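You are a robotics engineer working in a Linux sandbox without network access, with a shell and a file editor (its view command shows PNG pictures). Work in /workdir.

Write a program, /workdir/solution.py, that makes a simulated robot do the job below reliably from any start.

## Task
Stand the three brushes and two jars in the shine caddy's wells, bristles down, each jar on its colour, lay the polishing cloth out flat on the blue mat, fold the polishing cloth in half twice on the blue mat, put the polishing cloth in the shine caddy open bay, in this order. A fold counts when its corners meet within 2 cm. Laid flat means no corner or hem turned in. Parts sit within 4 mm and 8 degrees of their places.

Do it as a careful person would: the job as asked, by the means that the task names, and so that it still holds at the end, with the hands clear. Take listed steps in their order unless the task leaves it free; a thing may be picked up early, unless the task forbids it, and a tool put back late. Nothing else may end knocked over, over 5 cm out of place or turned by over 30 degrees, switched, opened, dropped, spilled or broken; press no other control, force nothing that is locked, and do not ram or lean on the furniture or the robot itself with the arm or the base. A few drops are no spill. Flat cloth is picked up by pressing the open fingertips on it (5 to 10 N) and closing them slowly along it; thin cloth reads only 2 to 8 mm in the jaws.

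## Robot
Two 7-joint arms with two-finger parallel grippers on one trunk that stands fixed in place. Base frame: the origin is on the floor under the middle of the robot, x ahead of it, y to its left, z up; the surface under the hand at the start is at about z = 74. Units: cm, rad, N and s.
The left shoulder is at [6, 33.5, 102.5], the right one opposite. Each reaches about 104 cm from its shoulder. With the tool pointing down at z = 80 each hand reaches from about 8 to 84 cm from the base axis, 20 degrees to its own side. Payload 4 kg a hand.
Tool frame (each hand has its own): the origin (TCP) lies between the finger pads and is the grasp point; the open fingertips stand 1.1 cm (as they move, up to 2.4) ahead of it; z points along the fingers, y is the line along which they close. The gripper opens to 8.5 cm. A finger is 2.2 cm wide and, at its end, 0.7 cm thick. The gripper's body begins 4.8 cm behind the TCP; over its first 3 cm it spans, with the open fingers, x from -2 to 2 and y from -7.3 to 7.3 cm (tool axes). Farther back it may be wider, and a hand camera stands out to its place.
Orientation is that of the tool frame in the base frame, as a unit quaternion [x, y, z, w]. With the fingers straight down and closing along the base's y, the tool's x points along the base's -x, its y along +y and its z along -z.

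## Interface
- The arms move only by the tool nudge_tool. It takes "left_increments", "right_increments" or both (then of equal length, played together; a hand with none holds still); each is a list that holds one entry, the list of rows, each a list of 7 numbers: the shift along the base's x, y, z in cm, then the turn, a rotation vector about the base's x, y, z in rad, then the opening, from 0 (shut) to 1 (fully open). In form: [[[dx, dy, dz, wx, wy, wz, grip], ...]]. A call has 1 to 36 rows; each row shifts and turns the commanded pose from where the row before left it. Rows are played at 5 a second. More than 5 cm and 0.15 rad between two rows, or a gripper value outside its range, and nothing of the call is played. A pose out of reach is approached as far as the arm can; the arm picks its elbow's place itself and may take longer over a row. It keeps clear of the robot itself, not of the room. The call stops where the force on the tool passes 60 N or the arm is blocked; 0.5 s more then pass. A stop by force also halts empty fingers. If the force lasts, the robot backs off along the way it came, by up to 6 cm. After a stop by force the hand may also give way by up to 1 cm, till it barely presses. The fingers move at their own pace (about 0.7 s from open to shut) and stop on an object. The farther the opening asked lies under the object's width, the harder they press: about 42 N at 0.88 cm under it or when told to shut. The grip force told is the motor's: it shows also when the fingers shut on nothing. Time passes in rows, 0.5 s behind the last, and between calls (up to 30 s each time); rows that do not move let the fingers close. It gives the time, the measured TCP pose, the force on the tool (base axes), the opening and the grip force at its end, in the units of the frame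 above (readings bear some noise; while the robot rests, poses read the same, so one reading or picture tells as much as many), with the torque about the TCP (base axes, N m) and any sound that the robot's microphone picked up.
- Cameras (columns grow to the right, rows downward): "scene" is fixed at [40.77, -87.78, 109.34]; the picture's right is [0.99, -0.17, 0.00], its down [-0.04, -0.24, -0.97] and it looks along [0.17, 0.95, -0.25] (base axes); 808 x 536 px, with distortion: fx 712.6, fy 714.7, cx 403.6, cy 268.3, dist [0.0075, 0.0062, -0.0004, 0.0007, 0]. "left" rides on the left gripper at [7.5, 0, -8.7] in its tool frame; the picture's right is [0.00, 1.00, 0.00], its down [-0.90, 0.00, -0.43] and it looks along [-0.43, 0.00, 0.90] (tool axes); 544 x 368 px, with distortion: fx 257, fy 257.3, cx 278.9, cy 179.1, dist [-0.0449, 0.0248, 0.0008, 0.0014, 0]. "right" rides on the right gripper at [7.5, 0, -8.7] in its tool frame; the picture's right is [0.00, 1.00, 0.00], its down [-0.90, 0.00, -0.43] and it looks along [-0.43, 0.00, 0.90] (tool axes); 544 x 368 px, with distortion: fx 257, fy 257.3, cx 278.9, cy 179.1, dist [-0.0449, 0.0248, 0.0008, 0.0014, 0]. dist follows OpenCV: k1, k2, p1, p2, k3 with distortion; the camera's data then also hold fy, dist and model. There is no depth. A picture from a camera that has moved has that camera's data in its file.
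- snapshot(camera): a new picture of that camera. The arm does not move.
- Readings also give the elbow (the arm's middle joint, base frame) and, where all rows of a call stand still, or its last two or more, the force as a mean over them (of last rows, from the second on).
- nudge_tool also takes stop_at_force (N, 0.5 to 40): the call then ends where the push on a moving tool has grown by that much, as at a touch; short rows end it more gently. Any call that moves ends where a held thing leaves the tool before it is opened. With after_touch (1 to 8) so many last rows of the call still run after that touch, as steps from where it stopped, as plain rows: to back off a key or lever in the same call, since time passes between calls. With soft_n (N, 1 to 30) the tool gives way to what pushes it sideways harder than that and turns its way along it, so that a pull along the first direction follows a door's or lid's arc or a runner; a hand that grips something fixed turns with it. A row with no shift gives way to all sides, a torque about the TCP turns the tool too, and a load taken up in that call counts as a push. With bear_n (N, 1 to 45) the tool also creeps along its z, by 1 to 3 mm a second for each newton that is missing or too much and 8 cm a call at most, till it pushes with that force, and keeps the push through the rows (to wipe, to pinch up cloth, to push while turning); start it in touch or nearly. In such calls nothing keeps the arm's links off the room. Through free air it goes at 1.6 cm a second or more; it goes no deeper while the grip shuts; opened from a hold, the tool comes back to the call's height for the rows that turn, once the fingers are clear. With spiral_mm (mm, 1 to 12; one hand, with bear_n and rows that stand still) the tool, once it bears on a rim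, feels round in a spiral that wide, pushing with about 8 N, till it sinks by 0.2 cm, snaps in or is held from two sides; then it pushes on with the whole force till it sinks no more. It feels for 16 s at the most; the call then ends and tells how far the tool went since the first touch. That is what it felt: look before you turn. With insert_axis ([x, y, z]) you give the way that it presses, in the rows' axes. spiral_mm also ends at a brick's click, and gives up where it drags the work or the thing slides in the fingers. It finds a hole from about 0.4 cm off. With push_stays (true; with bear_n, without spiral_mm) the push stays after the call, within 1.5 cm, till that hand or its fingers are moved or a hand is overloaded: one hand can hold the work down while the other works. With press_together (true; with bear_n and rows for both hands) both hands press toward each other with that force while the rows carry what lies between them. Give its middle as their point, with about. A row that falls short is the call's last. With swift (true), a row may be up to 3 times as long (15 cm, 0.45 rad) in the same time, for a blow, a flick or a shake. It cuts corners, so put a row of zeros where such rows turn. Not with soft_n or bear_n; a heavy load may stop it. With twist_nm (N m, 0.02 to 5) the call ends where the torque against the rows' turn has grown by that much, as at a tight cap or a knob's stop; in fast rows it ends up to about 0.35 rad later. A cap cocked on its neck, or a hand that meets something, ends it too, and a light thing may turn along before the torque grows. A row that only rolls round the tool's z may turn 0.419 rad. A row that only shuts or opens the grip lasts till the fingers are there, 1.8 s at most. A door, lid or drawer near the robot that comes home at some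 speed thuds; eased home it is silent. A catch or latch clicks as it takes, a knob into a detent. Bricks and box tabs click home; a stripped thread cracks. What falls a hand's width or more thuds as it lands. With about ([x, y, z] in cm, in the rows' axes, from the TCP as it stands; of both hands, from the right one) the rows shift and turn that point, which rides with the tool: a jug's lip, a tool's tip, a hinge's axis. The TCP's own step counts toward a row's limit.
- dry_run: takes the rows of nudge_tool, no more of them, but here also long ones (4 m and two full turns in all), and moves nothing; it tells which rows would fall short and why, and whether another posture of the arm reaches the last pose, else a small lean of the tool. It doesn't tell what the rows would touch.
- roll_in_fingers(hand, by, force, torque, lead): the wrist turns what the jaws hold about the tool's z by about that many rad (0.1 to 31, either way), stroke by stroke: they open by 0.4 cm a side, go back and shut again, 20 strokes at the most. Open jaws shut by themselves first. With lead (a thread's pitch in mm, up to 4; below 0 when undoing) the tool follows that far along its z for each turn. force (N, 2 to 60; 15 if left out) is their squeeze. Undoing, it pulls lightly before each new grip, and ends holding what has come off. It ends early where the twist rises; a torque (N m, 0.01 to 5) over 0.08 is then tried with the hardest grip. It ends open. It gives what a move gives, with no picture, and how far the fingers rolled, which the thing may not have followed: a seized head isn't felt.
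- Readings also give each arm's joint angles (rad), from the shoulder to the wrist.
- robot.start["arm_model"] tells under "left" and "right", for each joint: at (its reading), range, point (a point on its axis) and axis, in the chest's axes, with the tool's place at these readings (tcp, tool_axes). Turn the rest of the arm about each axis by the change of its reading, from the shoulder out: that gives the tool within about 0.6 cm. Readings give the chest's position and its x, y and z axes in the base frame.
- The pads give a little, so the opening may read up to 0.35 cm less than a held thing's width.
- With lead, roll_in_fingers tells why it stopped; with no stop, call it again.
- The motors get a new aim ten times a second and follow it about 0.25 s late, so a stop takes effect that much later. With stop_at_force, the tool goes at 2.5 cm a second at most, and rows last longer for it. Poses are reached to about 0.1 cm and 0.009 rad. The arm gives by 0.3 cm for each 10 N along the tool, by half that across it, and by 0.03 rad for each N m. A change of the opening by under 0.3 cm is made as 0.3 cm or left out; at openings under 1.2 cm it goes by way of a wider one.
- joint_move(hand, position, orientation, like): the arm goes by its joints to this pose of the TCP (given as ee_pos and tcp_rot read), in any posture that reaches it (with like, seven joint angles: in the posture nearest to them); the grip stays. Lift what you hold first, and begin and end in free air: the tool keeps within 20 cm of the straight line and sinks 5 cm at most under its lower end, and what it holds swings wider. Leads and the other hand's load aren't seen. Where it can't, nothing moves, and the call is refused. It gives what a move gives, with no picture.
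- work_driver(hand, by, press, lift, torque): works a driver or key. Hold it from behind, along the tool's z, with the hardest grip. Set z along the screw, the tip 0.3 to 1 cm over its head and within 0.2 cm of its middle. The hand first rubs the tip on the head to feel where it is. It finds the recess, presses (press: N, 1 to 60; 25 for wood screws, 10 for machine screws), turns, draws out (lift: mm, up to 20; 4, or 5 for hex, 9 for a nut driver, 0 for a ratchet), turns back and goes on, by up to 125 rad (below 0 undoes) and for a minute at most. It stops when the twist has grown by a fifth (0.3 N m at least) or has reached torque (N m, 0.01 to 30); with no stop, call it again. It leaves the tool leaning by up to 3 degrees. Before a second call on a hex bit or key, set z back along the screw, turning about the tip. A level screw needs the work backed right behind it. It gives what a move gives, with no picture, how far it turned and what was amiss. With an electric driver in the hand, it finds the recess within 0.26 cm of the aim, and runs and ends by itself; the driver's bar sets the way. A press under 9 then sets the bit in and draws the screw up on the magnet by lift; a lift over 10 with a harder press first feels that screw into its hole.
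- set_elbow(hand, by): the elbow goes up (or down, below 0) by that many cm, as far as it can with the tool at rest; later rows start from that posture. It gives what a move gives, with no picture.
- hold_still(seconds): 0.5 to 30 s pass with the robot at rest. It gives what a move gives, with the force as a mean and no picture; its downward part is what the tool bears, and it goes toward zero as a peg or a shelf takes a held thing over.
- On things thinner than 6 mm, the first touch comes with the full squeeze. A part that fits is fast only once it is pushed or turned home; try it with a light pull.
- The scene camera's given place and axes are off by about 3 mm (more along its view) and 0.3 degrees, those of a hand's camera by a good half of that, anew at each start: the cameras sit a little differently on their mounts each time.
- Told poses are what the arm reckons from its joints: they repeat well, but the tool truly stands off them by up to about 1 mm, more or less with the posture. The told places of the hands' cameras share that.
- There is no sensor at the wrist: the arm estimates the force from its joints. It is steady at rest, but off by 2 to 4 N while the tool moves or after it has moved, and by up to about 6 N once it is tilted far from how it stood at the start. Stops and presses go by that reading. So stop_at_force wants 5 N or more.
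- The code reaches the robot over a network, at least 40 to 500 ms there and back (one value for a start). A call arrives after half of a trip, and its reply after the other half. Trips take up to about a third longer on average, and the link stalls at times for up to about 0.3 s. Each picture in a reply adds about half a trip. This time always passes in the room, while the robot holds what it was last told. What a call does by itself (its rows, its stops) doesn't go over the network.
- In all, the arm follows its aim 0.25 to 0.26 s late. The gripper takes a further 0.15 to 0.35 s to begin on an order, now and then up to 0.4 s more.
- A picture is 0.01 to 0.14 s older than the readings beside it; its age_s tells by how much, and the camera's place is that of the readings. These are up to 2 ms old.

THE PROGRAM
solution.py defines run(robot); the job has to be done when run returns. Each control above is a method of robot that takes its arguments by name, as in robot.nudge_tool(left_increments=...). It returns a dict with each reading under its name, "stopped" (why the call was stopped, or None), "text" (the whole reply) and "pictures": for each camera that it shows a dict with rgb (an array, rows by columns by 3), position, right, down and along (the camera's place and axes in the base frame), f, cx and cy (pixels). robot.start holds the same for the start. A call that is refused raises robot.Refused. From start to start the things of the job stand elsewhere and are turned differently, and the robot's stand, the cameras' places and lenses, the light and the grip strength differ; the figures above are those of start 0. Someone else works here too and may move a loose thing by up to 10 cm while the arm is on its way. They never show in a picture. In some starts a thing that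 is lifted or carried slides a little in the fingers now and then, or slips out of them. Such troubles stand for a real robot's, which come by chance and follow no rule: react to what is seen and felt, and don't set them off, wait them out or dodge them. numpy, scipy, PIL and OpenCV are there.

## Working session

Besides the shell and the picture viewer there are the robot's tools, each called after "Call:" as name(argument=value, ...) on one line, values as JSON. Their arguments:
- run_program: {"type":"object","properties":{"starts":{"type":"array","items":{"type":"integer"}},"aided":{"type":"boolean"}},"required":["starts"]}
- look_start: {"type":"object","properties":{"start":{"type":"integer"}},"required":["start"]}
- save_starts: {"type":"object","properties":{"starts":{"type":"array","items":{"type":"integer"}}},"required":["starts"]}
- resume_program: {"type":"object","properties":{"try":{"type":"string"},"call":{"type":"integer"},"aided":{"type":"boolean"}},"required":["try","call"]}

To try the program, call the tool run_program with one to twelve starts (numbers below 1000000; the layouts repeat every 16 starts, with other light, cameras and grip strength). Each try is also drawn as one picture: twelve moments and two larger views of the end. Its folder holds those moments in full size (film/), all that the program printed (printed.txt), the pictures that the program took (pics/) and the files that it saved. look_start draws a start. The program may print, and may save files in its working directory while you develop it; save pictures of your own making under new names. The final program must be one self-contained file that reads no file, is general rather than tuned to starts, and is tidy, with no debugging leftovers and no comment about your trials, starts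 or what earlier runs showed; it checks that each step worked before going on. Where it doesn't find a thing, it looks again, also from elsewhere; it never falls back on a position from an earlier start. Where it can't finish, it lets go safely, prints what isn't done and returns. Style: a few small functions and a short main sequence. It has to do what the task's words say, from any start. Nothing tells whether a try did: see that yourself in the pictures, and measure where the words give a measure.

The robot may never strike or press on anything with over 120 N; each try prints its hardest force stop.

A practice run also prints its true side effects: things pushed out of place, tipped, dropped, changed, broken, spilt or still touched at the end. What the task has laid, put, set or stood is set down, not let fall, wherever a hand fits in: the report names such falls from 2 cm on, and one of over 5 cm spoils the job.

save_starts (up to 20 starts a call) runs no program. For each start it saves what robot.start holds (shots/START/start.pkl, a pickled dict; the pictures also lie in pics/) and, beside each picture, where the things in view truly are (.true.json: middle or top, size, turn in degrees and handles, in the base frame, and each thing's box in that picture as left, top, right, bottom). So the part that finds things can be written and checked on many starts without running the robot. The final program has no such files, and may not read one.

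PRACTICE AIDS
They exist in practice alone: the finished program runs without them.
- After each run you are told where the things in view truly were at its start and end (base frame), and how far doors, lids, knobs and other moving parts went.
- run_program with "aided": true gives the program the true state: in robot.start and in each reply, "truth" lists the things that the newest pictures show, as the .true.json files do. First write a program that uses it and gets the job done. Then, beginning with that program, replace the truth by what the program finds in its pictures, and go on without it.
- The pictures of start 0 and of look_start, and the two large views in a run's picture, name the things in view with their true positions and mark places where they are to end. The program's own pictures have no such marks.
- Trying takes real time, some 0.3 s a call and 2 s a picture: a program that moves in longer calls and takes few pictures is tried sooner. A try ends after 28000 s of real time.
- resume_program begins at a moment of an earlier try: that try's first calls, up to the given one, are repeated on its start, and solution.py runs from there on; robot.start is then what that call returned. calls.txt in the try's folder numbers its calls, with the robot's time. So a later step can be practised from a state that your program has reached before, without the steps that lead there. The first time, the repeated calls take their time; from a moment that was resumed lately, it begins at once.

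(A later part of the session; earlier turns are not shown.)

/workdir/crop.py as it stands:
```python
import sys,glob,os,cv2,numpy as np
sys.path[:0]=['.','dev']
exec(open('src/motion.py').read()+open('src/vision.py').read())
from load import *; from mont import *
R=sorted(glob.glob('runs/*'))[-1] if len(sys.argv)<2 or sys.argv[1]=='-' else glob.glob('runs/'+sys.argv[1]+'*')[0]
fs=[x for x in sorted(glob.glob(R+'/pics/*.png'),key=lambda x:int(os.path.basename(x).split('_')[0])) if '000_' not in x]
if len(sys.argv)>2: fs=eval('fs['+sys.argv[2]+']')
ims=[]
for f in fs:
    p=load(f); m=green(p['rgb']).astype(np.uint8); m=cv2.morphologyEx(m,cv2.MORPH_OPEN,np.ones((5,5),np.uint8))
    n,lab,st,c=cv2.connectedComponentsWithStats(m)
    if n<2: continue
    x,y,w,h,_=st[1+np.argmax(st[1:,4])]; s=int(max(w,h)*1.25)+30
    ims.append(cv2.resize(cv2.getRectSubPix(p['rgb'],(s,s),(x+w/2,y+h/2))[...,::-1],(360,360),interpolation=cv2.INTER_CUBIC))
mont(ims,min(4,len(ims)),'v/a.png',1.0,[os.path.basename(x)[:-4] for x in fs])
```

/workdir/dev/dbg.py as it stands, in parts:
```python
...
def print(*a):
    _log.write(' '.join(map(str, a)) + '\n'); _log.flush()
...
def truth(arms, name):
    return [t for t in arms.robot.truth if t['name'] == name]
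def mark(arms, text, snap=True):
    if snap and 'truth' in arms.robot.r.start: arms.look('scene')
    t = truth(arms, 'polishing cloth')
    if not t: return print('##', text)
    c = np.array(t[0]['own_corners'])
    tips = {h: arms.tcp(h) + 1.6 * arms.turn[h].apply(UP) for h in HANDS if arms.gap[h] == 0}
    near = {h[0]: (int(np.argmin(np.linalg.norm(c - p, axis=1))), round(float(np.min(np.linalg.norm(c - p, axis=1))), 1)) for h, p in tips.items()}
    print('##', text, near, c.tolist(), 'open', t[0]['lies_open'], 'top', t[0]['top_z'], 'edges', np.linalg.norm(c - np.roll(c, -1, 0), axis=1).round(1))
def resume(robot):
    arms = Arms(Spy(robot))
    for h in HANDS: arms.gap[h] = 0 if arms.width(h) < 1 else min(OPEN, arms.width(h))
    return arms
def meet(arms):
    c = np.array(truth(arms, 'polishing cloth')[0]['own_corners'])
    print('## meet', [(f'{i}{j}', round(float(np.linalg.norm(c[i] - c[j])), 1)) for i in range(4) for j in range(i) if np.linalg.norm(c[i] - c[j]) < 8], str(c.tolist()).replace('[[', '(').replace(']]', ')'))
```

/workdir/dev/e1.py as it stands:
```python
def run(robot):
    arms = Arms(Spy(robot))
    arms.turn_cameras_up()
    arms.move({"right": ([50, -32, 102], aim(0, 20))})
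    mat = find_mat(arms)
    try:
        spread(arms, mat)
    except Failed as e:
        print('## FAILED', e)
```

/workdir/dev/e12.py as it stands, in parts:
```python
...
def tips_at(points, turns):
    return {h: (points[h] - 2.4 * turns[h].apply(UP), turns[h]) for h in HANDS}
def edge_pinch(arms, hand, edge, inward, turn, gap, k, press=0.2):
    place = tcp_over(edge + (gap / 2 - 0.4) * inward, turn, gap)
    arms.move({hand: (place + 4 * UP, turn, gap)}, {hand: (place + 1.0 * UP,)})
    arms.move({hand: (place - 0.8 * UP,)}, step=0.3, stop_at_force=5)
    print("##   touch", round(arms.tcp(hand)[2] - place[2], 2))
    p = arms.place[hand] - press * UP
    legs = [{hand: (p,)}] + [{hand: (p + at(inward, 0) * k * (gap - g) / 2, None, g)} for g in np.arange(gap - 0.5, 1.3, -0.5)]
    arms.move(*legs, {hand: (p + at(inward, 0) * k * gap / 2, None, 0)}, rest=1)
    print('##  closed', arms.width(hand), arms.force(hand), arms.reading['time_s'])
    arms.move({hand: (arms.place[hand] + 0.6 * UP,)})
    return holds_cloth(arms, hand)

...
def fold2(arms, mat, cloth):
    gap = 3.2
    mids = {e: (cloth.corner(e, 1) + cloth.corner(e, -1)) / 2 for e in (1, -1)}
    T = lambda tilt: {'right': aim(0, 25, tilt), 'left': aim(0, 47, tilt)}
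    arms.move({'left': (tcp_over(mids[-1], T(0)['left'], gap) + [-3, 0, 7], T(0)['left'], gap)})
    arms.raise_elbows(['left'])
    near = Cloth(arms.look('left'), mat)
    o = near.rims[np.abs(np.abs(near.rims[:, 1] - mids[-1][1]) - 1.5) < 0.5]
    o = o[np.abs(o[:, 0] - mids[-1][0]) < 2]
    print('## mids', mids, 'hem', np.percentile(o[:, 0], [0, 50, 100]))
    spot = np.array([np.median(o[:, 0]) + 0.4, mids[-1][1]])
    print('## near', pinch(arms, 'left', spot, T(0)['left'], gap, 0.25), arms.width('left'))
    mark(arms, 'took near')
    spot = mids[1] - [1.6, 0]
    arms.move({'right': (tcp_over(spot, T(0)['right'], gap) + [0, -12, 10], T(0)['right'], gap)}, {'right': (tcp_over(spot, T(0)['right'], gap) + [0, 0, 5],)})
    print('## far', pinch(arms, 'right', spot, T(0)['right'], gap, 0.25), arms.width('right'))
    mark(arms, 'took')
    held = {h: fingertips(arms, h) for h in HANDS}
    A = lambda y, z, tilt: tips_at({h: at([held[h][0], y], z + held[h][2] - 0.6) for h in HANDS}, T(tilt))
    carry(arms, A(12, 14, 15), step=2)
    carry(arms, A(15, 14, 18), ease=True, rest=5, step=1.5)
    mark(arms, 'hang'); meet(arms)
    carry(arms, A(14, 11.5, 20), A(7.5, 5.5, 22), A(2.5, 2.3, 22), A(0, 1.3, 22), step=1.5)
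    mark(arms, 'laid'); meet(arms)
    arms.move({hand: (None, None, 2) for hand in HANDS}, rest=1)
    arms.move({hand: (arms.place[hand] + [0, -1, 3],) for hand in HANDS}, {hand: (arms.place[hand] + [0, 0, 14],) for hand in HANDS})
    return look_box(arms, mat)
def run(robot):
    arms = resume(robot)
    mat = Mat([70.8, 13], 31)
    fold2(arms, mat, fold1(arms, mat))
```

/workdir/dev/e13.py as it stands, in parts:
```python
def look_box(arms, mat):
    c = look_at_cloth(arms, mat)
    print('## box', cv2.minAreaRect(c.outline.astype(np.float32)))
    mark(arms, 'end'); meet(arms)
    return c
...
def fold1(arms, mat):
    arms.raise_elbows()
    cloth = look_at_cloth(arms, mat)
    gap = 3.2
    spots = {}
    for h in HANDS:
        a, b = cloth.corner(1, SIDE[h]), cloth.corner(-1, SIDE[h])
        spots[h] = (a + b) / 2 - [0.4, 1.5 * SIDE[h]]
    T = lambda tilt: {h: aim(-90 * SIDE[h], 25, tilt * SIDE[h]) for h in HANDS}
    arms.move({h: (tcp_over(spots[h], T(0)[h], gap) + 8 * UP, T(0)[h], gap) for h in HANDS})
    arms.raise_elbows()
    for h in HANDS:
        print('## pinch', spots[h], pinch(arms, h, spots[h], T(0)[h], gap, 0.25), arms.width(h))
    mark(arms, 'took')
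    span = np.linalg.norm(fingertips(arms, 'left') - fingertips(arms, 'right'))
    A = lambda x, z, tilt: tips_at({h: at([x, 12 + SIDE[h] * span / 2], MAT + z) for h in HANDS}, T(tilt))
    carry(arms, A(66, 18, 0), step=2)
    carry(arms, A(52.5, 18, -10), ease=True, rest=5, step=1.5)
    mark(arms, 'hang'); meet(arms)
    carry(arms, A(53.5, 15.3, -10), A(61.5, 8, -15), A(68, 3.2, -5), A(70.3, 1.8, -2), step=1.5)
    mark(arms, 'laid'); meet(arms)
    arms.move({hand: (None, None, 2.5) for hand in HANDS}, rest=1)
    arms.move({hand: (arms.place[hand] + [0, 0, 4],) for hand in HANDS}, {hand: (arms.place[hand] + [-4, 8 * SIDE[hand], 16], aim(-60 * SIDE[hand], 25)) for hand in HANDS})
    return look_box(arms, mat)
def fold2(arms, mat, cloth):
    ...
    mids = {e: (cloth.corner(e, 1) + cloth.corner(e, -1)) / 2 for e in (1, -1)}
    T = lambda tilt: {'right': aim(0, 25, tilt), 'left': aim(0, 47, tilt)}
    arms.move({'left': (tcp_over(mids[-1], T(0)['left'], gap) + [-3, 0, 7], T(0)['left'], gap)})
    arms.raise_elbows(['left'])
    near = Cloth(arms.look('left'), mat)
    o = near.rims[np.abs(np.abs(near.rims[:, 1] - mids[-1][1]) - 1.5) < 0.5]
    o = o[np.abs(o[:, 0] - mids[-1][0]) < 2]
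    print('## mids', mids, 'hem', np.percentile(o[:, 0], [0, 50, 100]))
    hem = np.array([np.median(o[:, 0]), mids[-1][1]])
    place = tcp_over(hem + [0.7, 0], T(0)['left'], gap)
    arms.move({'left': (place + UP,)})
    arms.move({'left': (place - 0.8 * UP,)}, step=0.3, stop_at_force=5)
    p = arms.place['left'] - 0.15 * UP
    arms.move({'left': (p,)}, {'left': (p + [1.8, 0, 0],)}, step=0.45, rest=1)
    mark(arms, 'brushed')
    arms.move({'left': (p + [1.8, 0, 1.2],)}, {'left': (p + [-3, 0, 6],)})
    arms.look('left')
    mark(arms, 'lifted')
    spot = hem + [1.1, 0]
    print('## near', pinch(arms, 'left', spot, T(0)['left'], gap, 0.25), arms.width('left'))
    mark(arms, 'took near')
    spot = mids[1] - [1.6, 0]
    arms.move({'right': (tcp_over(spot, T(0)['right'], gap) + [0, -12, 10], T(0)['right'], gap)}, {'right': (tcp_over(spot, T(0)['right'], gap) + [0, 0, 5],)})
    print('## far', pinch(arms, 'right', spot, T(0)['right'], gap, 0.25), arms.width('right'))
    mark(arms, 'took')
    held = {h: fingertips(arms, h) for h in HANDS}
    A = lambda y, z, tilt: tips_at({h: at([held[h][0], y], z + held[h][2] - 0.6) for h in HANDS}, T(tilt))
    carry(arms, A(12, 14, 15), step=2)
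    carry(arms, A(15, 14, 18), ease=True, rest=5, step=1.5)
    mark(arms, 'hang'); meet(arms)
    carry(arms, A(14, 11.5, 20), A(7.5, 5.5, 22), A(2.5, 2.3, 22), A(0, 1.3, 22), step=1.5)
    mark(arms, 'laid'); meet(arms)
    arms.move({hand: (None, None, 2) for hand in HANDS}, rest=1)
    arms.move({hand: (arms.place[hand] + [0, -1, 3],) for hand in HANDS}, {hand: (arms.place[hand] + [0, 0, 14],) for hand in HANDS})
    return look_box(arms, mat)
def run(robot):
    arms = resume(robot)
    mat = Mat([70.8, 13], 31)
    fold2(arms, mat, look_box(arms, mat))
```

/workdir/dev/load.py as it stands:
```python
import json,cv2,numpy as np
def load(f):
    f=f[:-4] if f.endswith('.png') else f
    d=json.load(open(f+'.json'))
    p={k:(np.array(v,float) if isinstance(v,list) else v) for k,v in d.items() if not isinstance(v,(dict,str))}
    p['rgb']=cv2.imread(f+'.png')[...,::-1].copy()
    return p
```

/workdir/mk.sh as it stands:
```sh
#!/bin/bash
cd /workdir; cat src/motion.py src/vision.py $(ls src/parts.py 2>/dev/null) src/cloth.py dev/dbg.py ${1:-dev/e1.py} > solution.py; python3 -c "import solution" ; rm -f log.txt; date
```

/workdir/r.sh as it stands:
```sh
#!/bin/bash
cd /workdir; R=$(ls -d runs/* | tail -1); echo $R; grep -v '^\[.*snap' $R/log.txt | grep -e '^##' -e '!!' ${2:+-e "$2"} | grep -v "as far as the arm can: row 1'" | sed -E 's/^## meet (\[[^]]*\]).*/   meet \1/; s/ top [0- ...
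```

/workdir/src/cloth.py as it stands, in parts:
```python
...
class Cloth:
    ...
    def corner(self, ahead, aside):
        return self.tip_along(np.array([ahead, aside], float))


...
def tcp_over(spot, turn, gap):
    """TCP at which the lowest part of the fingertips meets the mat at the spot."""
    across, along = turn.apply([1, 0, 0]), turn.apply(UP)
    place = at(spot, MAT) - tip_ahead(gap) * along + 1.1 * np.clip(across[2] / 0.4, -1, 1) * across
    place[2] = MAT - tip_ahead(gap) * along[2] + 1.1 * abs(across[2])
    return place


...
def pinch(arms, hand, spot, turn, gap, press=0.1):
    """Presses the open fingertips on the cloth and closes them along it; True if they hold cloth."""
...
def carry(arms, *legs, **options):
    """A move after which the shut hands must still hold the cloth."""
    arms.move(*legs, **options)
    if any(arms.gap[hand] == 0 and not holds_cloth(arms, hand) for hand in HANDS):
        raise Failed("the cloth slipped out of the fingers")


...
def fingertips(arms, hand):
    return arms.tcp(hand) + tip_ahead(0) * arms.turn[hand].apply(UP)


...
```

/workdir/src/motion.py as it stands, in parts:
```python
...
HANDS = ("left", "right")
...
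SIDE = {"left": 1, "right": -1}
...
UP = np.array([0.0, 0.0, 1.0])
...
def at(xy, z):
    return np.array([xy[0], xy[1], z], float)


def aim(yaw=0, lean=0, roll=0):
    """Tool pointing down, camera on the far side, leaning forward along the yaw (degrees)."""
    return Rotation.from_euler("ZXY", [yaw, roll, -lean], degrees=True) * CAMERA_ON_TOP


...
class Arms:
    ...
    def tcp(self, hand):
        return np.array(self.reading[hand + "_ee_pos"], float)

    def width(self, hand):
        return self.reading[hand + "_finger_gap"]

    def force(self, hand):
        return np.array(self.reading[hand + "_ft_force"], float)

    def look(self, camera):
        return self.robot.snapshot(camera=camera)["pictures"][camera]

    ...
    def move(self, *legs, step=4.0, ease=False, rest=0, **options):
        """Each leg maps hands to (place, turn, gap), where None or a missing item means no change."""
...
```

View /workdir/v/a.png

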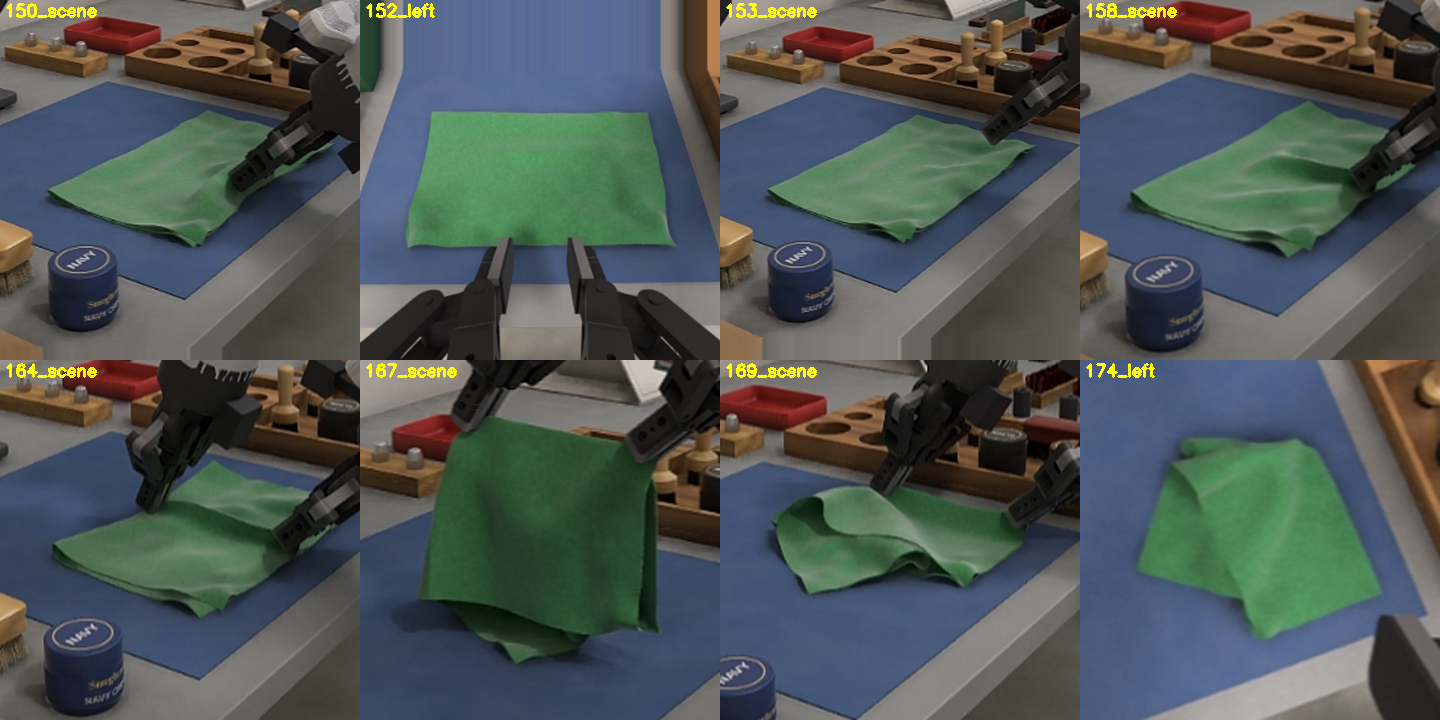

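```bash
cd /workdir; grep -A1 -B3 'STOP' runs/025*/log.txt | tail -6 | cut -c1-330; python3 - <<'E'
s=open('dev/e12.py').read()
a=s.index("    spot = np.array([np.median(o[:, 0]) + 0.4"); b=s.index("    mark(arms, 'took')\n    held")
s=s[:a]+"""    hem = np.array([np.median(o[:, 0]), mids[-1][1]])
    place = tcp_over(mids[1] - [4, 0], T(0)['right'], gap)
    arms.move({'right': (place + [0, -14, 10], T(0)['right'], gap)}, {'right': (place + 5 * UP,)}, {'right': (place + UP,)})
    arms.move({'right': (place - 0.8 * UP,)}, step=0.3, stop_at_force=5)
    p = arms.place['right'] - 0.25 * UP
    arms.move({'right': (p,)}, {'right': (p + [2.4, 0, 0],)}, step=0.45, rest=1)
    arms.look('left')
    mark(arms, 'brushed')
    print('## near', pinch(arms, 'left', hem + [1.0, 0], T(0)['left'], gap, 0.25), arms.width('left'))
    mark(arms, 'took near')
    arms.move({'right': (p + [1.4, 0, 0],)}, {'right': (None, None, 0)}, step=0.45, rest=1)
    arms.move({'right': (p + [1.4, 0, 0.6],)})
    print('## far', arms.width('right'))
"""+s[b:]
s=s.replace("""{hand: (arms.place[hand] + [0, 0, 14],) for hand in HANDS})
    return""","""{hand: (arms.place[hand] + [0, 0, 14],) for hand in HANDS})
    arms.move({'right': (arms.place['right'] + [0, -25, 4],)})
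    return""")
s=s.replace("fold2(arms, mat, fold1(arms, mat))","fold2(arms, mat, look_box(arms, mat))")
open('dev/e13.py','w').write(s)
E
./mk.sh dev/e13.py
```

```text
--
## meet [('30', 0.4)] (55.9, 11.0, 74.2], [66.7, 5.8, 74.2], [65.2, 18.7, 74.2], [55.7, 10.7, 74.3)
[31] t=259.0/91 l p=[55.47, -0.6, 77.61] a=[0, 47, 22] f=[3.5, 2.4, 1.2] gap=2.0 e=[19, -1, 124] q=[1.2, 1.0, 0.4, 1.7, -2.0, -0.6, 1.2] r p=[70.05, -0.9, 77.76] a=[0, 25, 22] f=[-1.3, 2.5, -1.1] gap=2.0 e=[38, -21, 127] q=[0.4, 0.9, -0.0, 1.5, -0.6, 0.2, 0.1]
[32] t=260.5/93 l p=[55.48, -0.52, 91.7] a=[0, 47, 22] f=[3.4, 2.4, 0.6] gap=2.0 e=[17, 7, 134] q=[1.2, 0.7, 0.3, 1.7, -2.1, -0.8, 1.6] r p=[69.99, -1.0, 91.74] a=[0, 25, 22] f=[-1.9, 0.1, -1.2] gap=2.0 e=[31, -20, 134] q=[0.5, 0.7, 0.2, 1.4, -0.5, 0.5, -0.1]
[33] t=262.8/94 STOP r p=[52.94, -15.3, 100.82] a=[23, 28, 4] f=[-2.0, 1.2, 0.6] gap=8.53 e=[14, -30, 144] q=[0.4, 0.2, 0.1, 1.9, -0.3, 0.6, 0.3]
   !! ['stops so far: 1, the hardest at 60 N', 'stopped in row 7 (left hand): the force on the tool passed its limit at 60 N (the readings are from after the stop) (han']
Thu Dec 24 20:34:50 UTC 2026
```

Call:
resume_program(try="024_start4", call=109, aided=true)

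```text
start 4: the program crashed; ended at 247 s after 21 calls; force stops 0; side effects: polishing cloth is still touched; picture: runs/026_start4/film.png
truly, at the start (base frame, cm): black cream jar middle [65.2, -13.6, 76.9], turned 0.0 degrees; brown cream jar middle [57.4, -13.6, 76.9], turned 0.0 degrees; dauber brush middle [71.8, -13.3, 78.7], turned -90.0 degrees; dauber brush middle [71.8, -21.3, 78.7], turned -90.0 degrees; shine brush middle [61.2, -21.3, 76.8], turned 0.0 degrees; polishing cloth middle [77.2, 4.6, 76.1], its own corners [[70.2, 12.6, 77.3], [68.8, 5.5, 74.2], [83.0, 1.4, 74.2], [86.7, 10.8, 76.1]], 25% lying open; blue mat top [70.8, 13.0, 74.1], turned -90.0 degrees; shine caddy open bay top [64.3, -17.3, 74.8], turned 0.0 degrees; thumb nut middle [55.8, -31.2, 74.7], turned -90.0 degrees; spacer middle [55.8, -36.8, 75.7], turned -90.0 degrees; thumb nut middle [62.0, -31.2, 74.7], turned -90.0 degrees; spacer middle [62.0, -36.8, 75.7], turned -90.0 degrees; thumb nut middle [68.2, -31.2, 74.7], turned -90.0 degrees; spacer middle [68.2, -36.8, 75.7], turned -90.0 degrees; sole brush middle [56.3, -46.5, 76.0], turned -88.0 degrees; sole brush middle [62.5, -46.5, 76.0], turned -91.0 degrees
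truly, at the end (base frame, cm): black cream jar middle [65.2, -13.6, 76.9], turned 0.0 degrees; brown cream jar middle [57.5, -13.7, 76.9], turned 0.0 degrees; dauber brush middle [71.8, -13.3, 78.7], turned -90.0 degrees; dauber brush middle [71.8, -21.3, 78.7], turned -90.0 degrees; shine brush middle [61.2, -21.3, 76.8], turned 0.0 degrees; polishing cloth middle [67.5, 12.2, 81.5], its own corners [[64.5, 10.1, 74.2], [64.6, 12.7, 74.2], [63.3, 15.6, 74.2], [63.0, 15.2, 74.2]], 13% lying open; blue mat top [70.8, 13.0, 74.1], turned -90.0 degrees; shine caddy open bay top [64.3, -17.3, 74.8], turned 0.0 degrees; shiny stud middle [95.4, 14.8, 90.8], turned -90.0 degrees; navy cream jar middle [57.3, 36.3, 76.1], turned -90.0 degrees; suede brush middle [68.3, 36.3, 76.0], turned -2.0 degrees; football boot middle [98.3, 16.0, 82.0], turned -90.0 degrees; lace box middle [81.0, 36.3, 75.3], turned 2.0 degrees; shiny stud middle [100.9, 8.8, 90.8], turned -90.0 degrees; shine caddy middle [71.0, -17.3, 75.4], turned 0.0 degrees; shiny stud middle [100.4, 26.3, 90.8], turned -90.0 degrees
Traceback (most recent call last):
  File "solution.py", line 657, in run
    fold2(arms, mat, look_box(arms, mat))
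    ~~~~~^^^^^^^^^^^^^^^^^^^^^^^^^^^^^^^^
  File "solution.py", line 645, in fold2
    carry(arms, A(12, 14, 15), step=2)
    ~~~~~^^^^^^^^^^^^^^^^^^^^^^^^^^^^^
  File "solution.py", line 378, in carry
    raise Failed("the cloth slipped out of the fingers")
<run_path>.Failed: the cloth slipped out of the fingers
```

```bash
cd /workdir; ./r.sh 40; python3 crop.py - 3:11
```

```text
runs/026_start4
## box ((63.59326171875, 11.75436019897461), (26.2282657623291, 16.719755172729492), 89.69029998779297)
## end {} [[55.3, -0.6, 74.9], [55.8, 0.0, 74.8], [55.9, 24.8, 74.2], [55.4, 24.5, 74.4]] open 0.51 edges [ 0.8 24.8  0.6 25.1]
   meet [(10, 0.8), (32, 0.6)]
## mids {1: array([71.75, 11.75]), -1: array([55.35, 11.85])} hem [55.3 55.3 55.3]
## brushed {} [[57.1, 0.1, 75.1], [57.4, 0.6, 74.9], [58.1, 24.7, 74.2], [57.6, 24.5, 74.6]] open 0.51 edges [ 0.6 24.1  0.7 24.4]
## near False 0.0
## took near {l: (1, 11.3)} [[57.2, 0.1, 75.1], [57.4, 0.6, 74.9], [58.1, 24.7, 74.2], [57.7, 24.5, 74.6]] open 0.51 edges [ 0.6 24.1  0.6 24.4]
## far 0.31
## took {l: (1, 11.5), r: (1, 16.7)} [[57.7, -0.2, 75.1], [57.9, 0.4, 74.8], [59.0, 24.8, 74.2], [58.5, 24.6, 74.5]] open 0.47 edges [ 0.7 24.4  0.6 24.8]
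```

View /workdir/v/a.png

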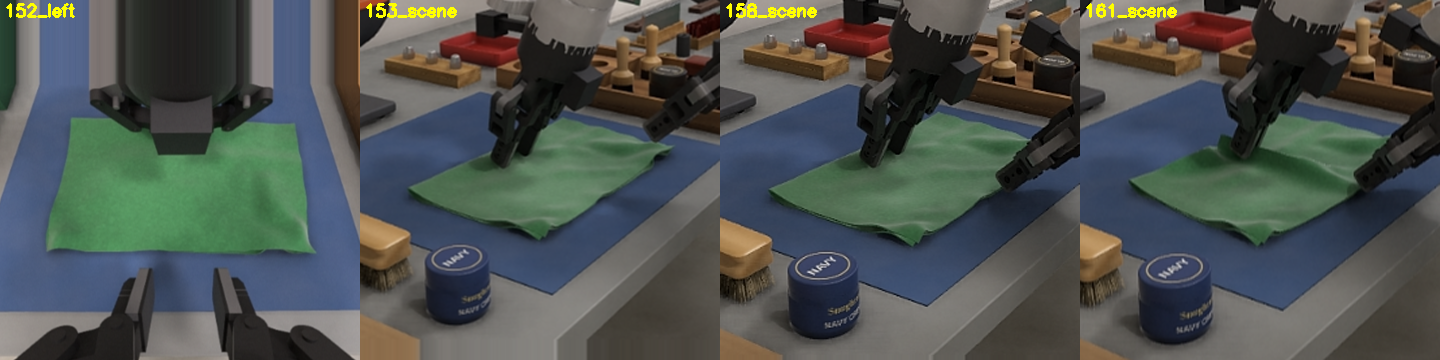

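```bash
cd /workdir; cat > dev/e14.py <<'E'
def corners(arms):
    arms.look('scene')
    return np.array(truth(arms, 'polishing cloth')[0]['own_corners'])
def trial(arms, hand, spot, lean, gap, press, bear=None):
    turn = aim(0, lean)
    place = tcp_over(spot, turn, gap)
    a = corners(arms)
    arms.move({hand: (place + 4 * UP, turn, gap)}, {hand: (place + UP,)})
    f0 = arms.force(hand)[2]
    arms.move({hand: (place - 0.8 * UP,)}, step=0.3, stop_at_force=5)
    t = arms.tcp(hand)[2] - place[2]
    p = arms.place[hand]
    arms.move({hand: (p - press * UP,)}, rest=2)
    f1, t1 = arms.force(hand)[2], arms.tcp(hand)[2] - place[2]
    t0 = arms.reading['time_s']
    arms.move({hand: (None, None, 0)}, rest=1)
    w, f2, dt = arms.width(hand), arms.force(hand)[2], arms.reading['time_s'] - t0
    arms.move({hand: (p + 1.5 * UP,)}, step=0.8)
    b = corners(arms)
    d = lambda c, i, j: np.linalg.norm(c[i] - c[j])
    print(f'## lean {lean} gap {gap} press {press}: touch {t:.2f} {t1:.2f} f {f0} {f1} {f2} dt {dt:.1f} w {w} {arms.width(hand)} top {d(b,0,3)-d(a,0,3):.1f} lower {d(b,1,2)-d(a,1,2):.1f}')
    arms.move({hand: (p + 0.3 * UP,)})
    arms.move({hand: (None, None, 1.5)}, {hand: (p - 0.1 * UP,)}, {hand: (None, None, gap + 1)}, rest=1)
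    arms.move({hand: (p + 4 * UP,)})
def run(robot):
    arms = resume(robot)
    arms.move({'left': ([54, 12, 86], aim(0, 40), 3.2)})
    for y, lean, gap, press in ((12, 45, 3.2, 0.55), (18, 45, 3.2, 0.9), (6, 15, 3.2, 0.55), (12, 15, 4.5, 0.9)):
        trial(arms, 'left', np.array([56.8, y]), lean, gap, press)
E
./mk.sh dev/e14.py
```

```text
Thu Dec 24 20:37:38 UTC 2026
```

Call:
resume_program(try="024_start4", call=109, aided=true)

```text
start 4: the program ran to its end; ended at 284 s after 41 calls; force stops 0; side effects: none; picture: runs/027_start4/film.png
truly, at the start (base frame, cm): black cream jar middle [65.2, -13.6, 76.9], turned 0.0 degrees; brown cream jar middle [57.4, -13.6, 76.9], turned 0.0 degrees; dauber brush middle [71.8, -13.3, 78.7], turned -90.0 degrees; dauber brush middle [71.8, -21.3, 78.7], turned -90.0 degrees; shine brush middle [61.2, -21.3, 76.8], turned 0.0 degrees; polishing cloth middle [77.2, 4.6, 76.1], its own corners [[70.2, 12.6, 77.3], [68.8, 5.5, 74.2], [83.0, 1.4, 74.2], [86.7, 10.8, 76.1]], 25% lying open; blue mat top [70.8, 13.0, 74.1], turned -90.0 degrees; shine caddy open bay top [64.3, -17.3, 74.8], turned 0.0 degrees; thumb nut middle [55.8, -31.2, 74.7], turned -90.0 degrees; spacer middle [55.8, -36.8, 75.7], turned -90.0 degrees; thumb nut middle [62.0, -31.2, 74.7], turned -90.0 degrees; spacer middle [62.0, -36.8, 75.7], turned -90.0 degrees; thumb nut middle [68.2, -31.2, 74.7], turned -90.0 degrees; spacer middle [68.2, -36.8, 75.7], turned -90.0 degrees; sole brush middle [56.3, -46.5, 76.0], turned -88.0 degrees; sole brush middle [62.5, -46.5, 76.0], turned -91.0 degrees
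truly, at the end (base frame, cm): black cream jar middle [65.2, -13.6, 76.9], turned 0.0 degrees; brown cream jar middle [57.5, -13.7, 76.9], turned 0.0 degrees; dauber brush middle [71.8, -13.3, 78.7], turned -90.0 degrees; dauber brush middle [71.8, -21.3, 78.7], turned -90.0 degrees; shine brush middle [61.2, -21.3, 76.8], turned 0.0 degrees; polishing cloth middle [61.6, 11.9, 74.6], its own corners [[53.4, 2.2, 75.5], [54.4, 0.8, 74.8], [53.4, 21.5, 74.2], [53.3, 20.9, 74.6]], 45% lying open; blue mat top [70.8, 13.0, 74.1], turned -90.0 degrees; shine caddy open bay top [64.3, -17.3, 74.8], turned 0.0 degrees; navy cream jar middle [57.3, 36.3, 76.1], turned -90.0 degrees; suede brush middle [68.3, 36.3, 76.0], turned -2.0 degrees; thumb nut middle [55.8, -31.2, 74.7], turned -90.0 degrees; thumb nut middle [62.0, -31.2, 74.7], turned -90.0 degrees; spacer middle [55.8, -36.8, 75.7], turned -90.0 degrees; shine caddy middle [71.0, -17.3, 75.4], turned 0.0 degrees; lace box middle [81.0, 36.3, 75.3], turned 2.0 degrees; spacer middle [62.0, -36.8, 75.7], turned -90.0 degrees
truly, parts that move: brown carton right bottom flap turns from 90 (shut) to 0 (open) degrees: -0 at the start, -0 to -0 on the way, -0 at the end; brown carton right wall turns from 90 (shut) to 0 (open) degrees: 2 at the start, 2 to 2 on the way, 2 at the end
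```

```bash
cd /workdir; ./r.sh 40
```

```text
runs/027_start4
## lean 45 gap 3.2 press 0.55: touch 0.28 0.21 f 1.7 11.4 12.1 dt 6.1 w 0.36 0.29 top -3.6 lower -2.7
## lean 45 gap 3.2 press 0.9: touch 0.33 0.27 f 1.2 17.7 15.3 dt 2.2 w 0.44 0.36 top -1.3 lower -0.9
## lean 15 gap 3.2 press 0.55: touch 0.40 0.35 f 1.0 7.8 9.6 dt 6.0 w 0.36 0.23 top -1.0 lower 0.6
## lean 15 gap 4.5 press 0.9: touch 0.41 0.33 f -0.7 14.7 18.0 dt 3.2 w 0.39 0.29 top -6.3 lower -3.8
```

```bash
cd /workdir; python3 - <<'E'
s=open('dev/e12.py').read()
s=s.replace("np.median(o[:, 0]) + 0.4","np.median(o[:, 0]) + 1.3").replace("T(0)['left'], gap, 0.25)","T(0)['left'], gap, 0.75)").replace("T(0)['right'], gap, 0.25)","T(0)['right'], gap, 0.8)").replace("mids[1] - [1.6, 0]","mids[1] - [2.0, 0]")
s=s.replace("""{hand: (arms.place[hand] + [0, 0, 14],) for hand in HANDS})
    return""","""{hand: (arms.place[hand] + [0, 0, 10],) for hand in HANDS})
    arms.move({'right': (arms.place['right'] + [0, -20, 6],), 'left': (arms.place['left'] + [-3, 14, 6],)})
    return""")
s=s.replace("    fold2(arms, mat, fold1(arms, mat))\n","    transfer(arms, mat, fold2(arms, mat, look_box(arms, mat)))\n")
s+='''
def transfer(arms, mat, cloth):
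    gap = 3.2
    T = lambda tilt: {'right': aim(0, 25, tilt), 'left': aim(0, 47, tilt)}
    spots = {'left': cloth.corner(-1, -1) + [1.3, 1.2], 'right': cloth.corner(1, -1) + [-2.2, 1.2]}
    for h in HANDS:
        arms.move({h: (tcp_over(spots[h], T(0)[h], gap) + [0, 12 * SIDE[h], 12], T(0)[h], gap)}, {h: (tcp_over(spots[h], T(0)[h], gap) + [0, 0, 5],)})
        print('## pinch', h, spots[h], pinch(arms, h, spots[h], T(0)[h], gap, 0.8), arms.width(h))
    mark(arms, 'took')
    held = {h: fingertips(arms, h) for h in HANDS}
    A = lambda y, z, tilt: tips_at({h: at([held[h][0], y], z + held[h][2] - 0.6) for h in HANDS}, T(tilt))
    carry(arms, A(5, 8, 0), A(6, 14, 0), step=2)
    carry(arms, A(0, 14, -5), ease=True, rest=5, step=1.5)
    mark(arms, 'hang'); meet(arms)
    carry(arms, A(1, 11.5, -5), A(7.5, 5.5, -10), A(12.5, 2.3, -10), A(15, 1.3, -10), step=1.5)
    arms.move({hand: (None, None, 2) for hand in HANDS}, rest=1)
    arms.move({hand: (arms.place[hand] + [0, 1, 3],) for hand in HANDS}, {hand: (arms.place[hand] + [0, 0, 10],) for hand in HANDS})
    arms.move({'right': (arms.place['right'] + [0, -20, 6],), 'left': (arms.place['left'] + [-3, 14, 6],)})
    look_box(arms, mat)
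'''
open('dev/e15.py','w').write(s)
s=open('src/cloth.py').read()
s=s.replace("    arms.move({hand: (arms.place[hand] + 0.6 * UP,)})\n    return holds","    arms.move({hand: (arms.place[hand] + (0.5 + press) * UP,)})\n    return holds")
open('src/cloth.py','w').write(s)
E
./mk.sh dev/e15.py
```

```text
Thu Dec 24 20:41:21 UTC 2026
```

Call:
resume_program(try="024_start4", call=109, aided=true)

```text
start 4: the program ran to its end; ended at 315 s after 52 calls; force stops 0; side effects: none; picture: runs/028_start4/film.png
truly, at the start (base frame, cm): black cream jar middle [65.2, -13.6, 76.9], turned 0.0 degrees; brown cream jar middle [57.4, -13.6, 76.9], turned 0.0 degrees; dauber brush middle [71.8, -13.3, 78.7], turned -90.0 degrees; dauber brush middle [71.8, -21.3, 78.7], turned -90.0 degrees; shine brush middle [61.2, -21.3, 76.8], turned 0.0 degrees; polishing cloth middle [77.2, 4.6, 76.1], its own corners [[70.2, 12.6, 77.3], [68.8, 5.5, 74.2], [83.0, 1.4, 74.2], [86.7, 10.8, 76.1]], 25% lying open; blue mat top [70.8, 13.0, 74.1], turned -90.0 degrees; shine caddy open bay top [64.3, -17.3, 74.8], turned 0.0 degrees; thumb nut middle [55.8, -31.2, 74.7], turned -90.0 degrees; spacer middle [55.8, -36.8, 75.7], turned -90.0 degrees; thumb nut middle [62.0, -31.2, 74.7], turned -90.0 degrees; spacer middle [62.0, -36.8, 75.7], turned -90.0 degrees; thumb nut middle [68.2, -31.2, 74.7], turned -90.0 degrees; spacer middle [68.2, -36.8, 75.7], turned -90.0 degrees; sole brush middle [56.3, -46.5, 76.0], turned -88.0 degrees; sole brush middle [62.5, -46.5, 76.0], turned -91.0 degrees
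truly, at the end (base frame, cm): black cream jar middle [65.2, -13.6, 76.9], turned 0.0 degrees; brown cream jar middle [57.5, -13.7, 76.9], turned 0.0 degrees; dauber brush middle [71.8, -13.3, 78.7], turned -90.0 degrees; dauber brush middle [71.8, -21.3, 78.7], turned -90.0 degrees; shine brush middle [61.2, -21.3, 76.8], turned 0.0 degrees; polishing cloth middle [66.5, 8.9, 75.1], its own corners [[54.6, 3.7, 74.7], [67.0, 1.0, 74.6], [71.6, 9.7, 74.2], [55.0, 5.9, 74.7]], 33% lying open; blue mat top [70.8, 13.0, 74.1], turned -90.0 degrees; shine caddy open bay top [64.3, -17.3, 74.8], turned 0.0 degrees; thumb nut middle [55.8, -31.2, 74.7], turned -90.0 degrees; thumb nut middle [62.0, -31.2, 74.7], turned -90.0 degrees; spacer middle [55.8, -36.8, 75.7], turned -90.0 degrees; spacer middle [62.0, -36.8, 75.7], turned -90.0 degrees; thumb nut middle [68.2, -31.2, 74.7], turned -90.0 degrees; shine caddy middle [71.0, -17.3, 75.4], turned 0.0 degrees; spacer middle [68.2, -36.8, 75.7], turned -90.0 degrees; navy cream jar middle [57.3, 36.3, 76.1], turned -90.0 degrees
truly, parts that move: brown carton back bottom flap turns from 90 (shut) to 0 (open) degrees: 0 at the start, 0 to 0 on the way, 0 at the end; brown carton right wall turns from 90 (shut) to 0 (open) degrees: 2 at the start, 2 to 2 on the way, 2 at the end; brown carton back wall turns from 90 (shut) to 0 (open) degrees: 178 at the start, 178 to 178 on the way, 178 at the end
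```

```bash
cd /workdir; ./r.sh 40; python3 crop.py - 4:
```

```text
runs/028_start4
## box ((63.59326171875, 11.75436019897461), (26.2282657623291, 16.719755172729492), 89.69029998779297)
## end {} [[55.3, -0.6, 74.9], [55.8, 0.0, 74.8], [55.9, 24.8, 74.2], [55.4, 24.5, 74.4]] open 0.51 edges [ 0.8 24.8  0.6 25.1]
   meet [(10, 0.8), (32, 0.6)]
## mids {1: array([71.75, 11.75]), -1: array([55.35, 11.85])} hem [55.3 55.3 55.3]
## near True 0.21
## took near {l: (3, 11.4)} [[54.6, 0.7, 75.1], [55.6, 0.3, 74.6], [55.9, 24.7, 74.2], [54.8, 22.9, 74.2]] open 0.49 edges [ 1.2 24.4  2.1 22.2]
## far True 0.21
## took {l: (0, 11.2), r: (0, 18.5)} [[55.5, 0.8, 75.3], [56.1, 0.0, 74.8], [56.6, 24.8, 74.2], [55.6, 23.0, 74.3]] open 0.48 edges [ 1.1 24.8  2.1 22.2]
## hang {l: (3, 12.0), r: (1, 17.2)} [[55.2, 13.8, 76.9], [64.2, 7.6, 74.9], [63.3, 19.1, 74.2], [55.6, 15.6, 77.6]] open 0.17 edges [11.1 11.6  9.1  2. ]
   meet [(30, 2.0)]
## laid {l: (1, 10.6), r: (1, 9.3)} [[55.8, 11.3, 74.2], [64.5, 6.6, 74.2], [67.0, 18.4, 74.2], [55.6, 11.4, 74.3]] open 0.33 edges [ 9.9 12.1 13.4  0.2]
   meet [(30, 0.2)]
## box ((65.17692565917969, 8.264938354492188), (20.10723304748535, 19.596538543701172), 89.48843383789062)
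## end {} [[55.8, 11.3, 74.2], [64.5, 6.6, 74.2], [67.0, 18.4, 74.2], [55.4, 11.2, 74.3]] open 0.34 edges [ 9.9 12.1 13.7  0.4]
   meet [(30, 0.4)]
## pinch left [56.8 -0.3] True 0.29
## pinch right [69.5  0.2] True 0.21
## took {l: (3, 10.0), r: (1, 8.8)} [[55.5, 10.9, 74.2], [64.5, 6.5, 74.3], [68.1, 17.7, 74.2], [55.0, 9.3, 74.4]] open 0.32 edges [10.  11.8 15.6  1.7]
## hang {l: (3, 10.9), r: (1, 15.4)} [[55.0, 0.1, 76.8], [66.2, 1.6, 74.6], [71.7, 9.0, 74.2], [55.1, 0.5, 78.9]] open 0.16 edges [11.5  9.2 19.2  2.1]
   meet [(30, 2.1)]
   !! [right hand out of reach: row 1 (row 1: joint 4 at its end (1 is at the shoulder); shor]
## box ((66.02173614501953, 8.667637825012207), (15.513948440551758, 22.80843734741211), 89.56594848632812)
## end {} [[54.6, 3.7, 74.7], [67.0, 1.0, 74.6], [71.6, 9.7, 74.2], [55.0, 5.9, 74.7]] open 0.33 edges [12.7  9.8 17.   2.2]
   meet [(30, 2.2)]
```

View /workdir/v/a.png

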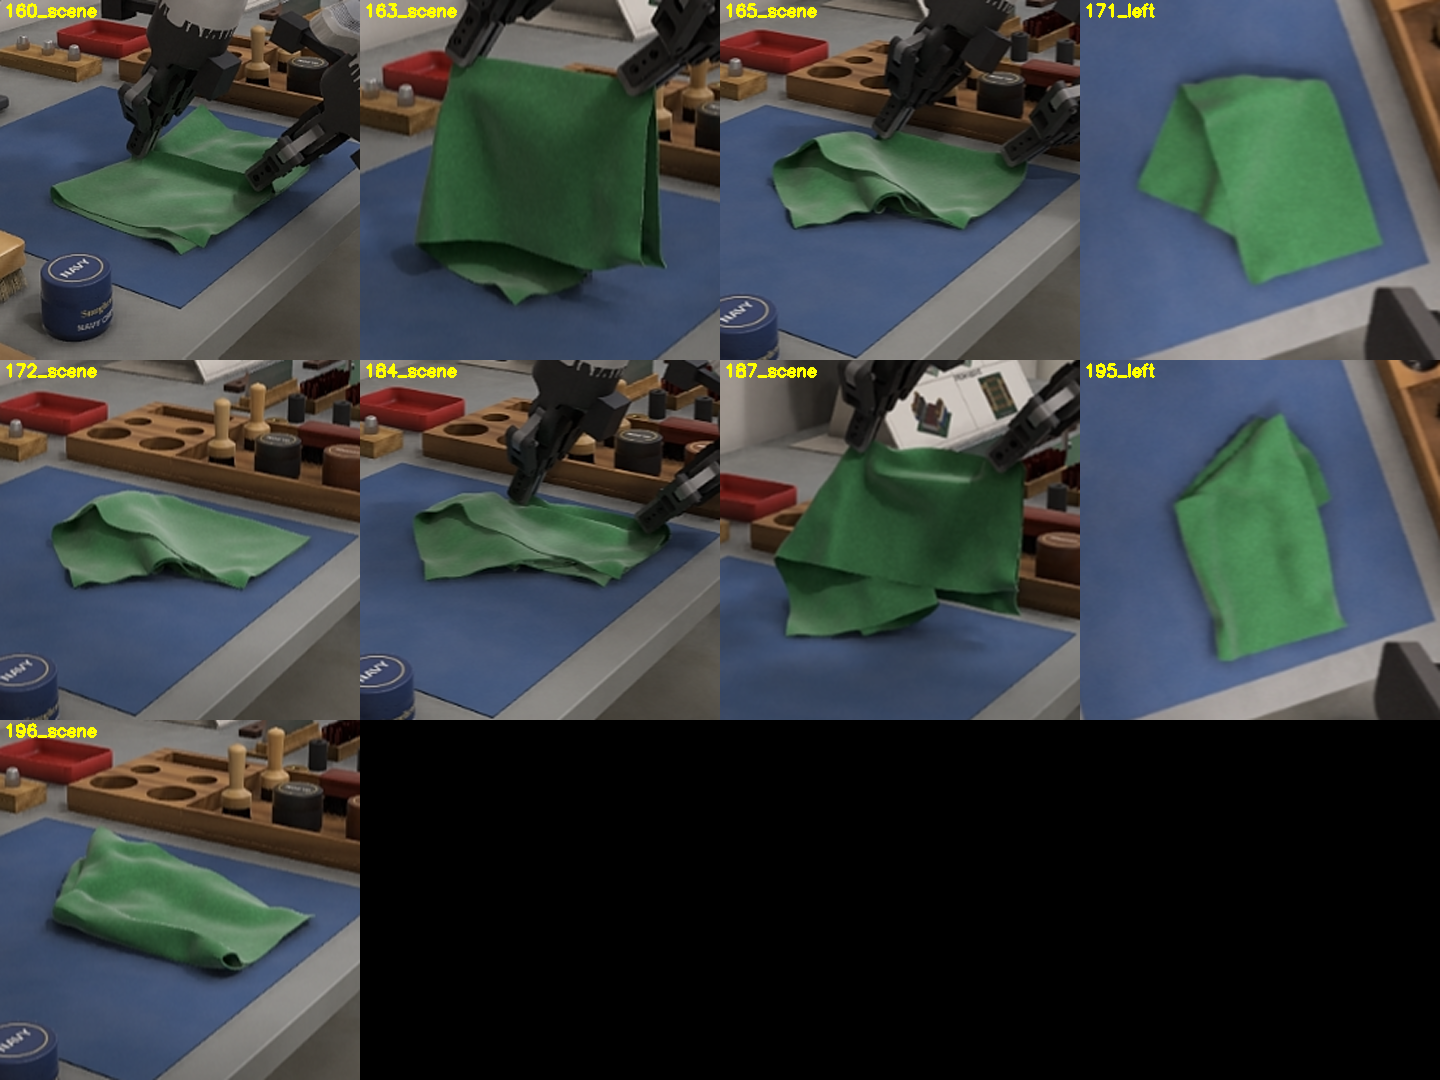

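```bash
cd /workdir; grep -B5 '## near' runs/028*/log.txt | cut -c1-110; cat > dev/e14.py <<'E'
def corners(arms):
    arms.look('scene')
    return np.array(truth(arms, 'polishing cloth')[0]['own_corners'])
def trial(arms, hand, spot, lean, gap, press, slow):
    turn = aim(0, lean)
    place = tcp_over(spot, turn, gap)
    a = corners(arms)
    arms.move({hand: (place + 4 * UP, turn, gap)}, {hand: (place + UP,)})
    f0 = arms.force(hand)[2]
    arms.move({hand: (place - 0.8 * UP,)}, step=0.3, stop_at_force=5)
    t = arms.tcp(hand)[2] - place[2]
    p = arms.place[hand]
    arms.move({hand: (p - press * UP,)}, rest=2)
    f1, t1 = arms.force(hand)[2], arms.tcp(hand)[2] - place[2]
    t0 = arms.reading['time_s']
    arms.move(*[{hand: (None, None, g)} for g in np.repeat(np.arange(gap - 0.33, 1.25, -0.33), slow)], {hand: (None, None, 0)}, rest=1)
    w, f2, dt = arms.width(hand), arms.force(hand)[2], arms.reading['time_s'] - t0
    arms.move({hand: (p + 1.5 * UP,)}, step=0.8)
    b = corners(arms)
    d = lambda c, i, j: np.linalg.norm(c[i] - c[j])
    print(f'## {spot} lean {lean} gap {gap} press {press} slow {slow}: touch {t:.2f} {t1:.2f} f {f0} {f1} {f2} dt {dt:.1f} w {w} {arms.width(hand)} top {d(b,0,3)-d(a,0,3):.1f} lower {d(b,1,2)-d(a,1,2):.1f}')
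    arms.move({hand: (p + 0.3 * UP,)})
    arms.move({hand: (None, None, 1.5)}, {hand: (p - 0.1 * UP,)}, {hand: (None, None, gap + 1)}, rest=1)
    arms.move({hand: (p + 4 * UP,)})
def run(robot):
    arms = resume(robot)
    arms.move({'left': ([54, 12, 86], aim(0, 40), 3.2)})
    for x, y, lean, gap, press, slow in ((56.6, 11.85, 47, 3.2, 0.75, 0), (56.6, 18, 47, 3.2, 0.55, 2), (56.6, 6, 47, 3.2, 0.55, 2)):
        trial(arms, 'left', np.array([x, y]), lean, gap, press, slow)
E
./mk.sh dev/e14.py
```

```text
[8] t=223.8/7 l p=[55.74, 11.83, 77.37] a=[0, 47, 0] f=[2.8, 1.4, 2.5] gap=3.25 e=[30, 12, 130] q=[0.7, 0.9, 0
[9] t=225.3/9 STOP l p=[55.72, 11.93, 76.81] a=[0, 47, 0] f=[2.4, 2.6, 4.0] gap=3.25 e=[31, 12, 129] q=[0.7, 0
   touch 0.39
[10] t=231.7/22 l p=[55.94, 11.74, 76.79] a=[0, 48, 0] f=[3.4, 3.7, 14.8] gap=0.57 e=[31, 12, 129] q=[0.7, 0.9
[11] t=233.2/26 l p=[55.68, 11.85, 77.24] a=[0, 47, 0] f=[4.0, 2.9, 2.0] gap=0.21 e=[30, 12, 130] q=[0.7, 0.9,
## near True 0.21
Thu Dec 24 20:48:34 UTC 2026
```

Call:
resume_program(try="024_start4", call=109, aided=true)

```text
start 4: the program ran to its end; ended at 273 s after 31 calls; force stops 0; side effects: none; picture: runs/029_start4/film.png
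truly, at the start (base frame, cm): black cream jar middle [65.2, -13.6, 76.9], turned 0.0 degrees; brown cream jar middle [57.4, -13.6, 76.9], turned 0.0 degrees; dauber brush middle [71.8, -13.3, 78.7], turned -90.0 degrees; dauber brush middle [71.8, -21.3, 78.7], turned -90.0 degrees; shine brush middle [61.2, -21.3, 76.8], turned 0.0 degrees; polishing cloth middle [77.2, 4.6, 76.1], its own corners [[70.2, 12.6, 77.3], [68.8, 5.5, 74.2], [83.0, 1.4, 74.2], [86.7, 10.8, 76.1]], 25% lying open; blue mat top [70.8, 13.0, 74.1], turned -90.0 degrees; shine caddy open bay top [64.3, -17.3, 74.8], turned 0.0 degrees; thumb nut middle [55.8, -31.2, 74.7], turned -90.0 degrees; spacer middle [55.8, -36.8, 75.7], turned -90.0 degrees; thumb nut middle [62.0, -31.2, 74.7], turned -90.0 degrees; spacer middle [62.0, -36.8, 75.7], turned -90.0 degrees; thumb nut middle [68.2, -31.2, 74.7], turned -90.0 degrees; spacer middle [68.2, -36.8, 75.7], turned -90.0 degrees; sole brush middle [56.3, -46.5, 76.0], turned -88.0 degrees; sole brush middle [62.5, -46.5, 76.0], turned -91.0 degrees
truly, at the end (base frame, cm): black cream jar middle [65.2, -13.6, 76.9], turned 0.0 degrees; brown cream jar middle [57.5, -13.7, 76.9], turned 0.0 degrees; dauber brush middle [71.8, -13.3, 78.7], turned -90.0 degrees; dauber brush middle [71.8, -21.3, 78.7], turned -90.0 degrees; shine brush middle [61.2, -21.3, 76.8], turned 0.0 degrees; polishing cloth middle [62.3, 11.8, 74.5], its own corners [[54.1, 0.2, 75.3], [55.1, 0.1, 74.6], [54.7, 23.8, 74.2], [54.5, 23.6, 74.5]], 49% lying open; blue mat top [70.8, 13.0, 74.1], turned -90.0 degrees; shine caddy open bay top [64.3, -17.3, 74.8], turned 0.0 degrees; shine caddy middle [71.0, -17.3, 75.4], turned 0.0 degrees; navy cream jar middle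 [57.3, 36.3, 76.1], turned -90.0 degrees; thumb nut middle [55.8, -31.2, 74.7], turned -90.0 degrees; thumb nut middle [62.0, -31.2, 74.7], turned -90.0 degrees; suede brush middle [68.3, 36.3, 76.0], turned -2.0 degrees; spacer middle [55.8, -36.8, 75.7], turned -90.0 degrees; spacer middle [62.0, -36.8, 75.7], turned -90.0 degrees; thumb nut middle [68.2, -31.2, 74.7], turned -90.0 degrees
truly, parts that move: brown carton right bottom flap turns from 90 (shut) to 0 (open) degrees: -0 at the start, -0 to -0 on the way, -0 at the end; brown carton right wall turns from 90 (shut) to 0 (open) degrees: 2 at the start, 2 to 2 on the way, 2 at the end
```

```bash
cd /workdir; ./r.sh 40
```

```text
runs/029_start4
## [56.6  11.85] lean 47 gap 3.2 press 0.75 slow 0: touch 0.31 0.24 f 1.6 13.4 15.0 dt 6.0 w 0.36 0.29 top -3.7 lower -2.5
## [56.6 18. ] lean 47 gap 3.2 press 0.55 slow 2: touch 0.33 0.28 f 0.9 10.4 11.7 dt 8.2 w 0.73 0.21 top -1.0 lower 0.2
## [56.6  6. ] lean 47 gap 3.2 press 0.55 slow 2: touch 0.33 0.28 f 1.7 10.4 10.8 dt 3.9 w 0.21 0.21 top -1.4 lower 0.2
```

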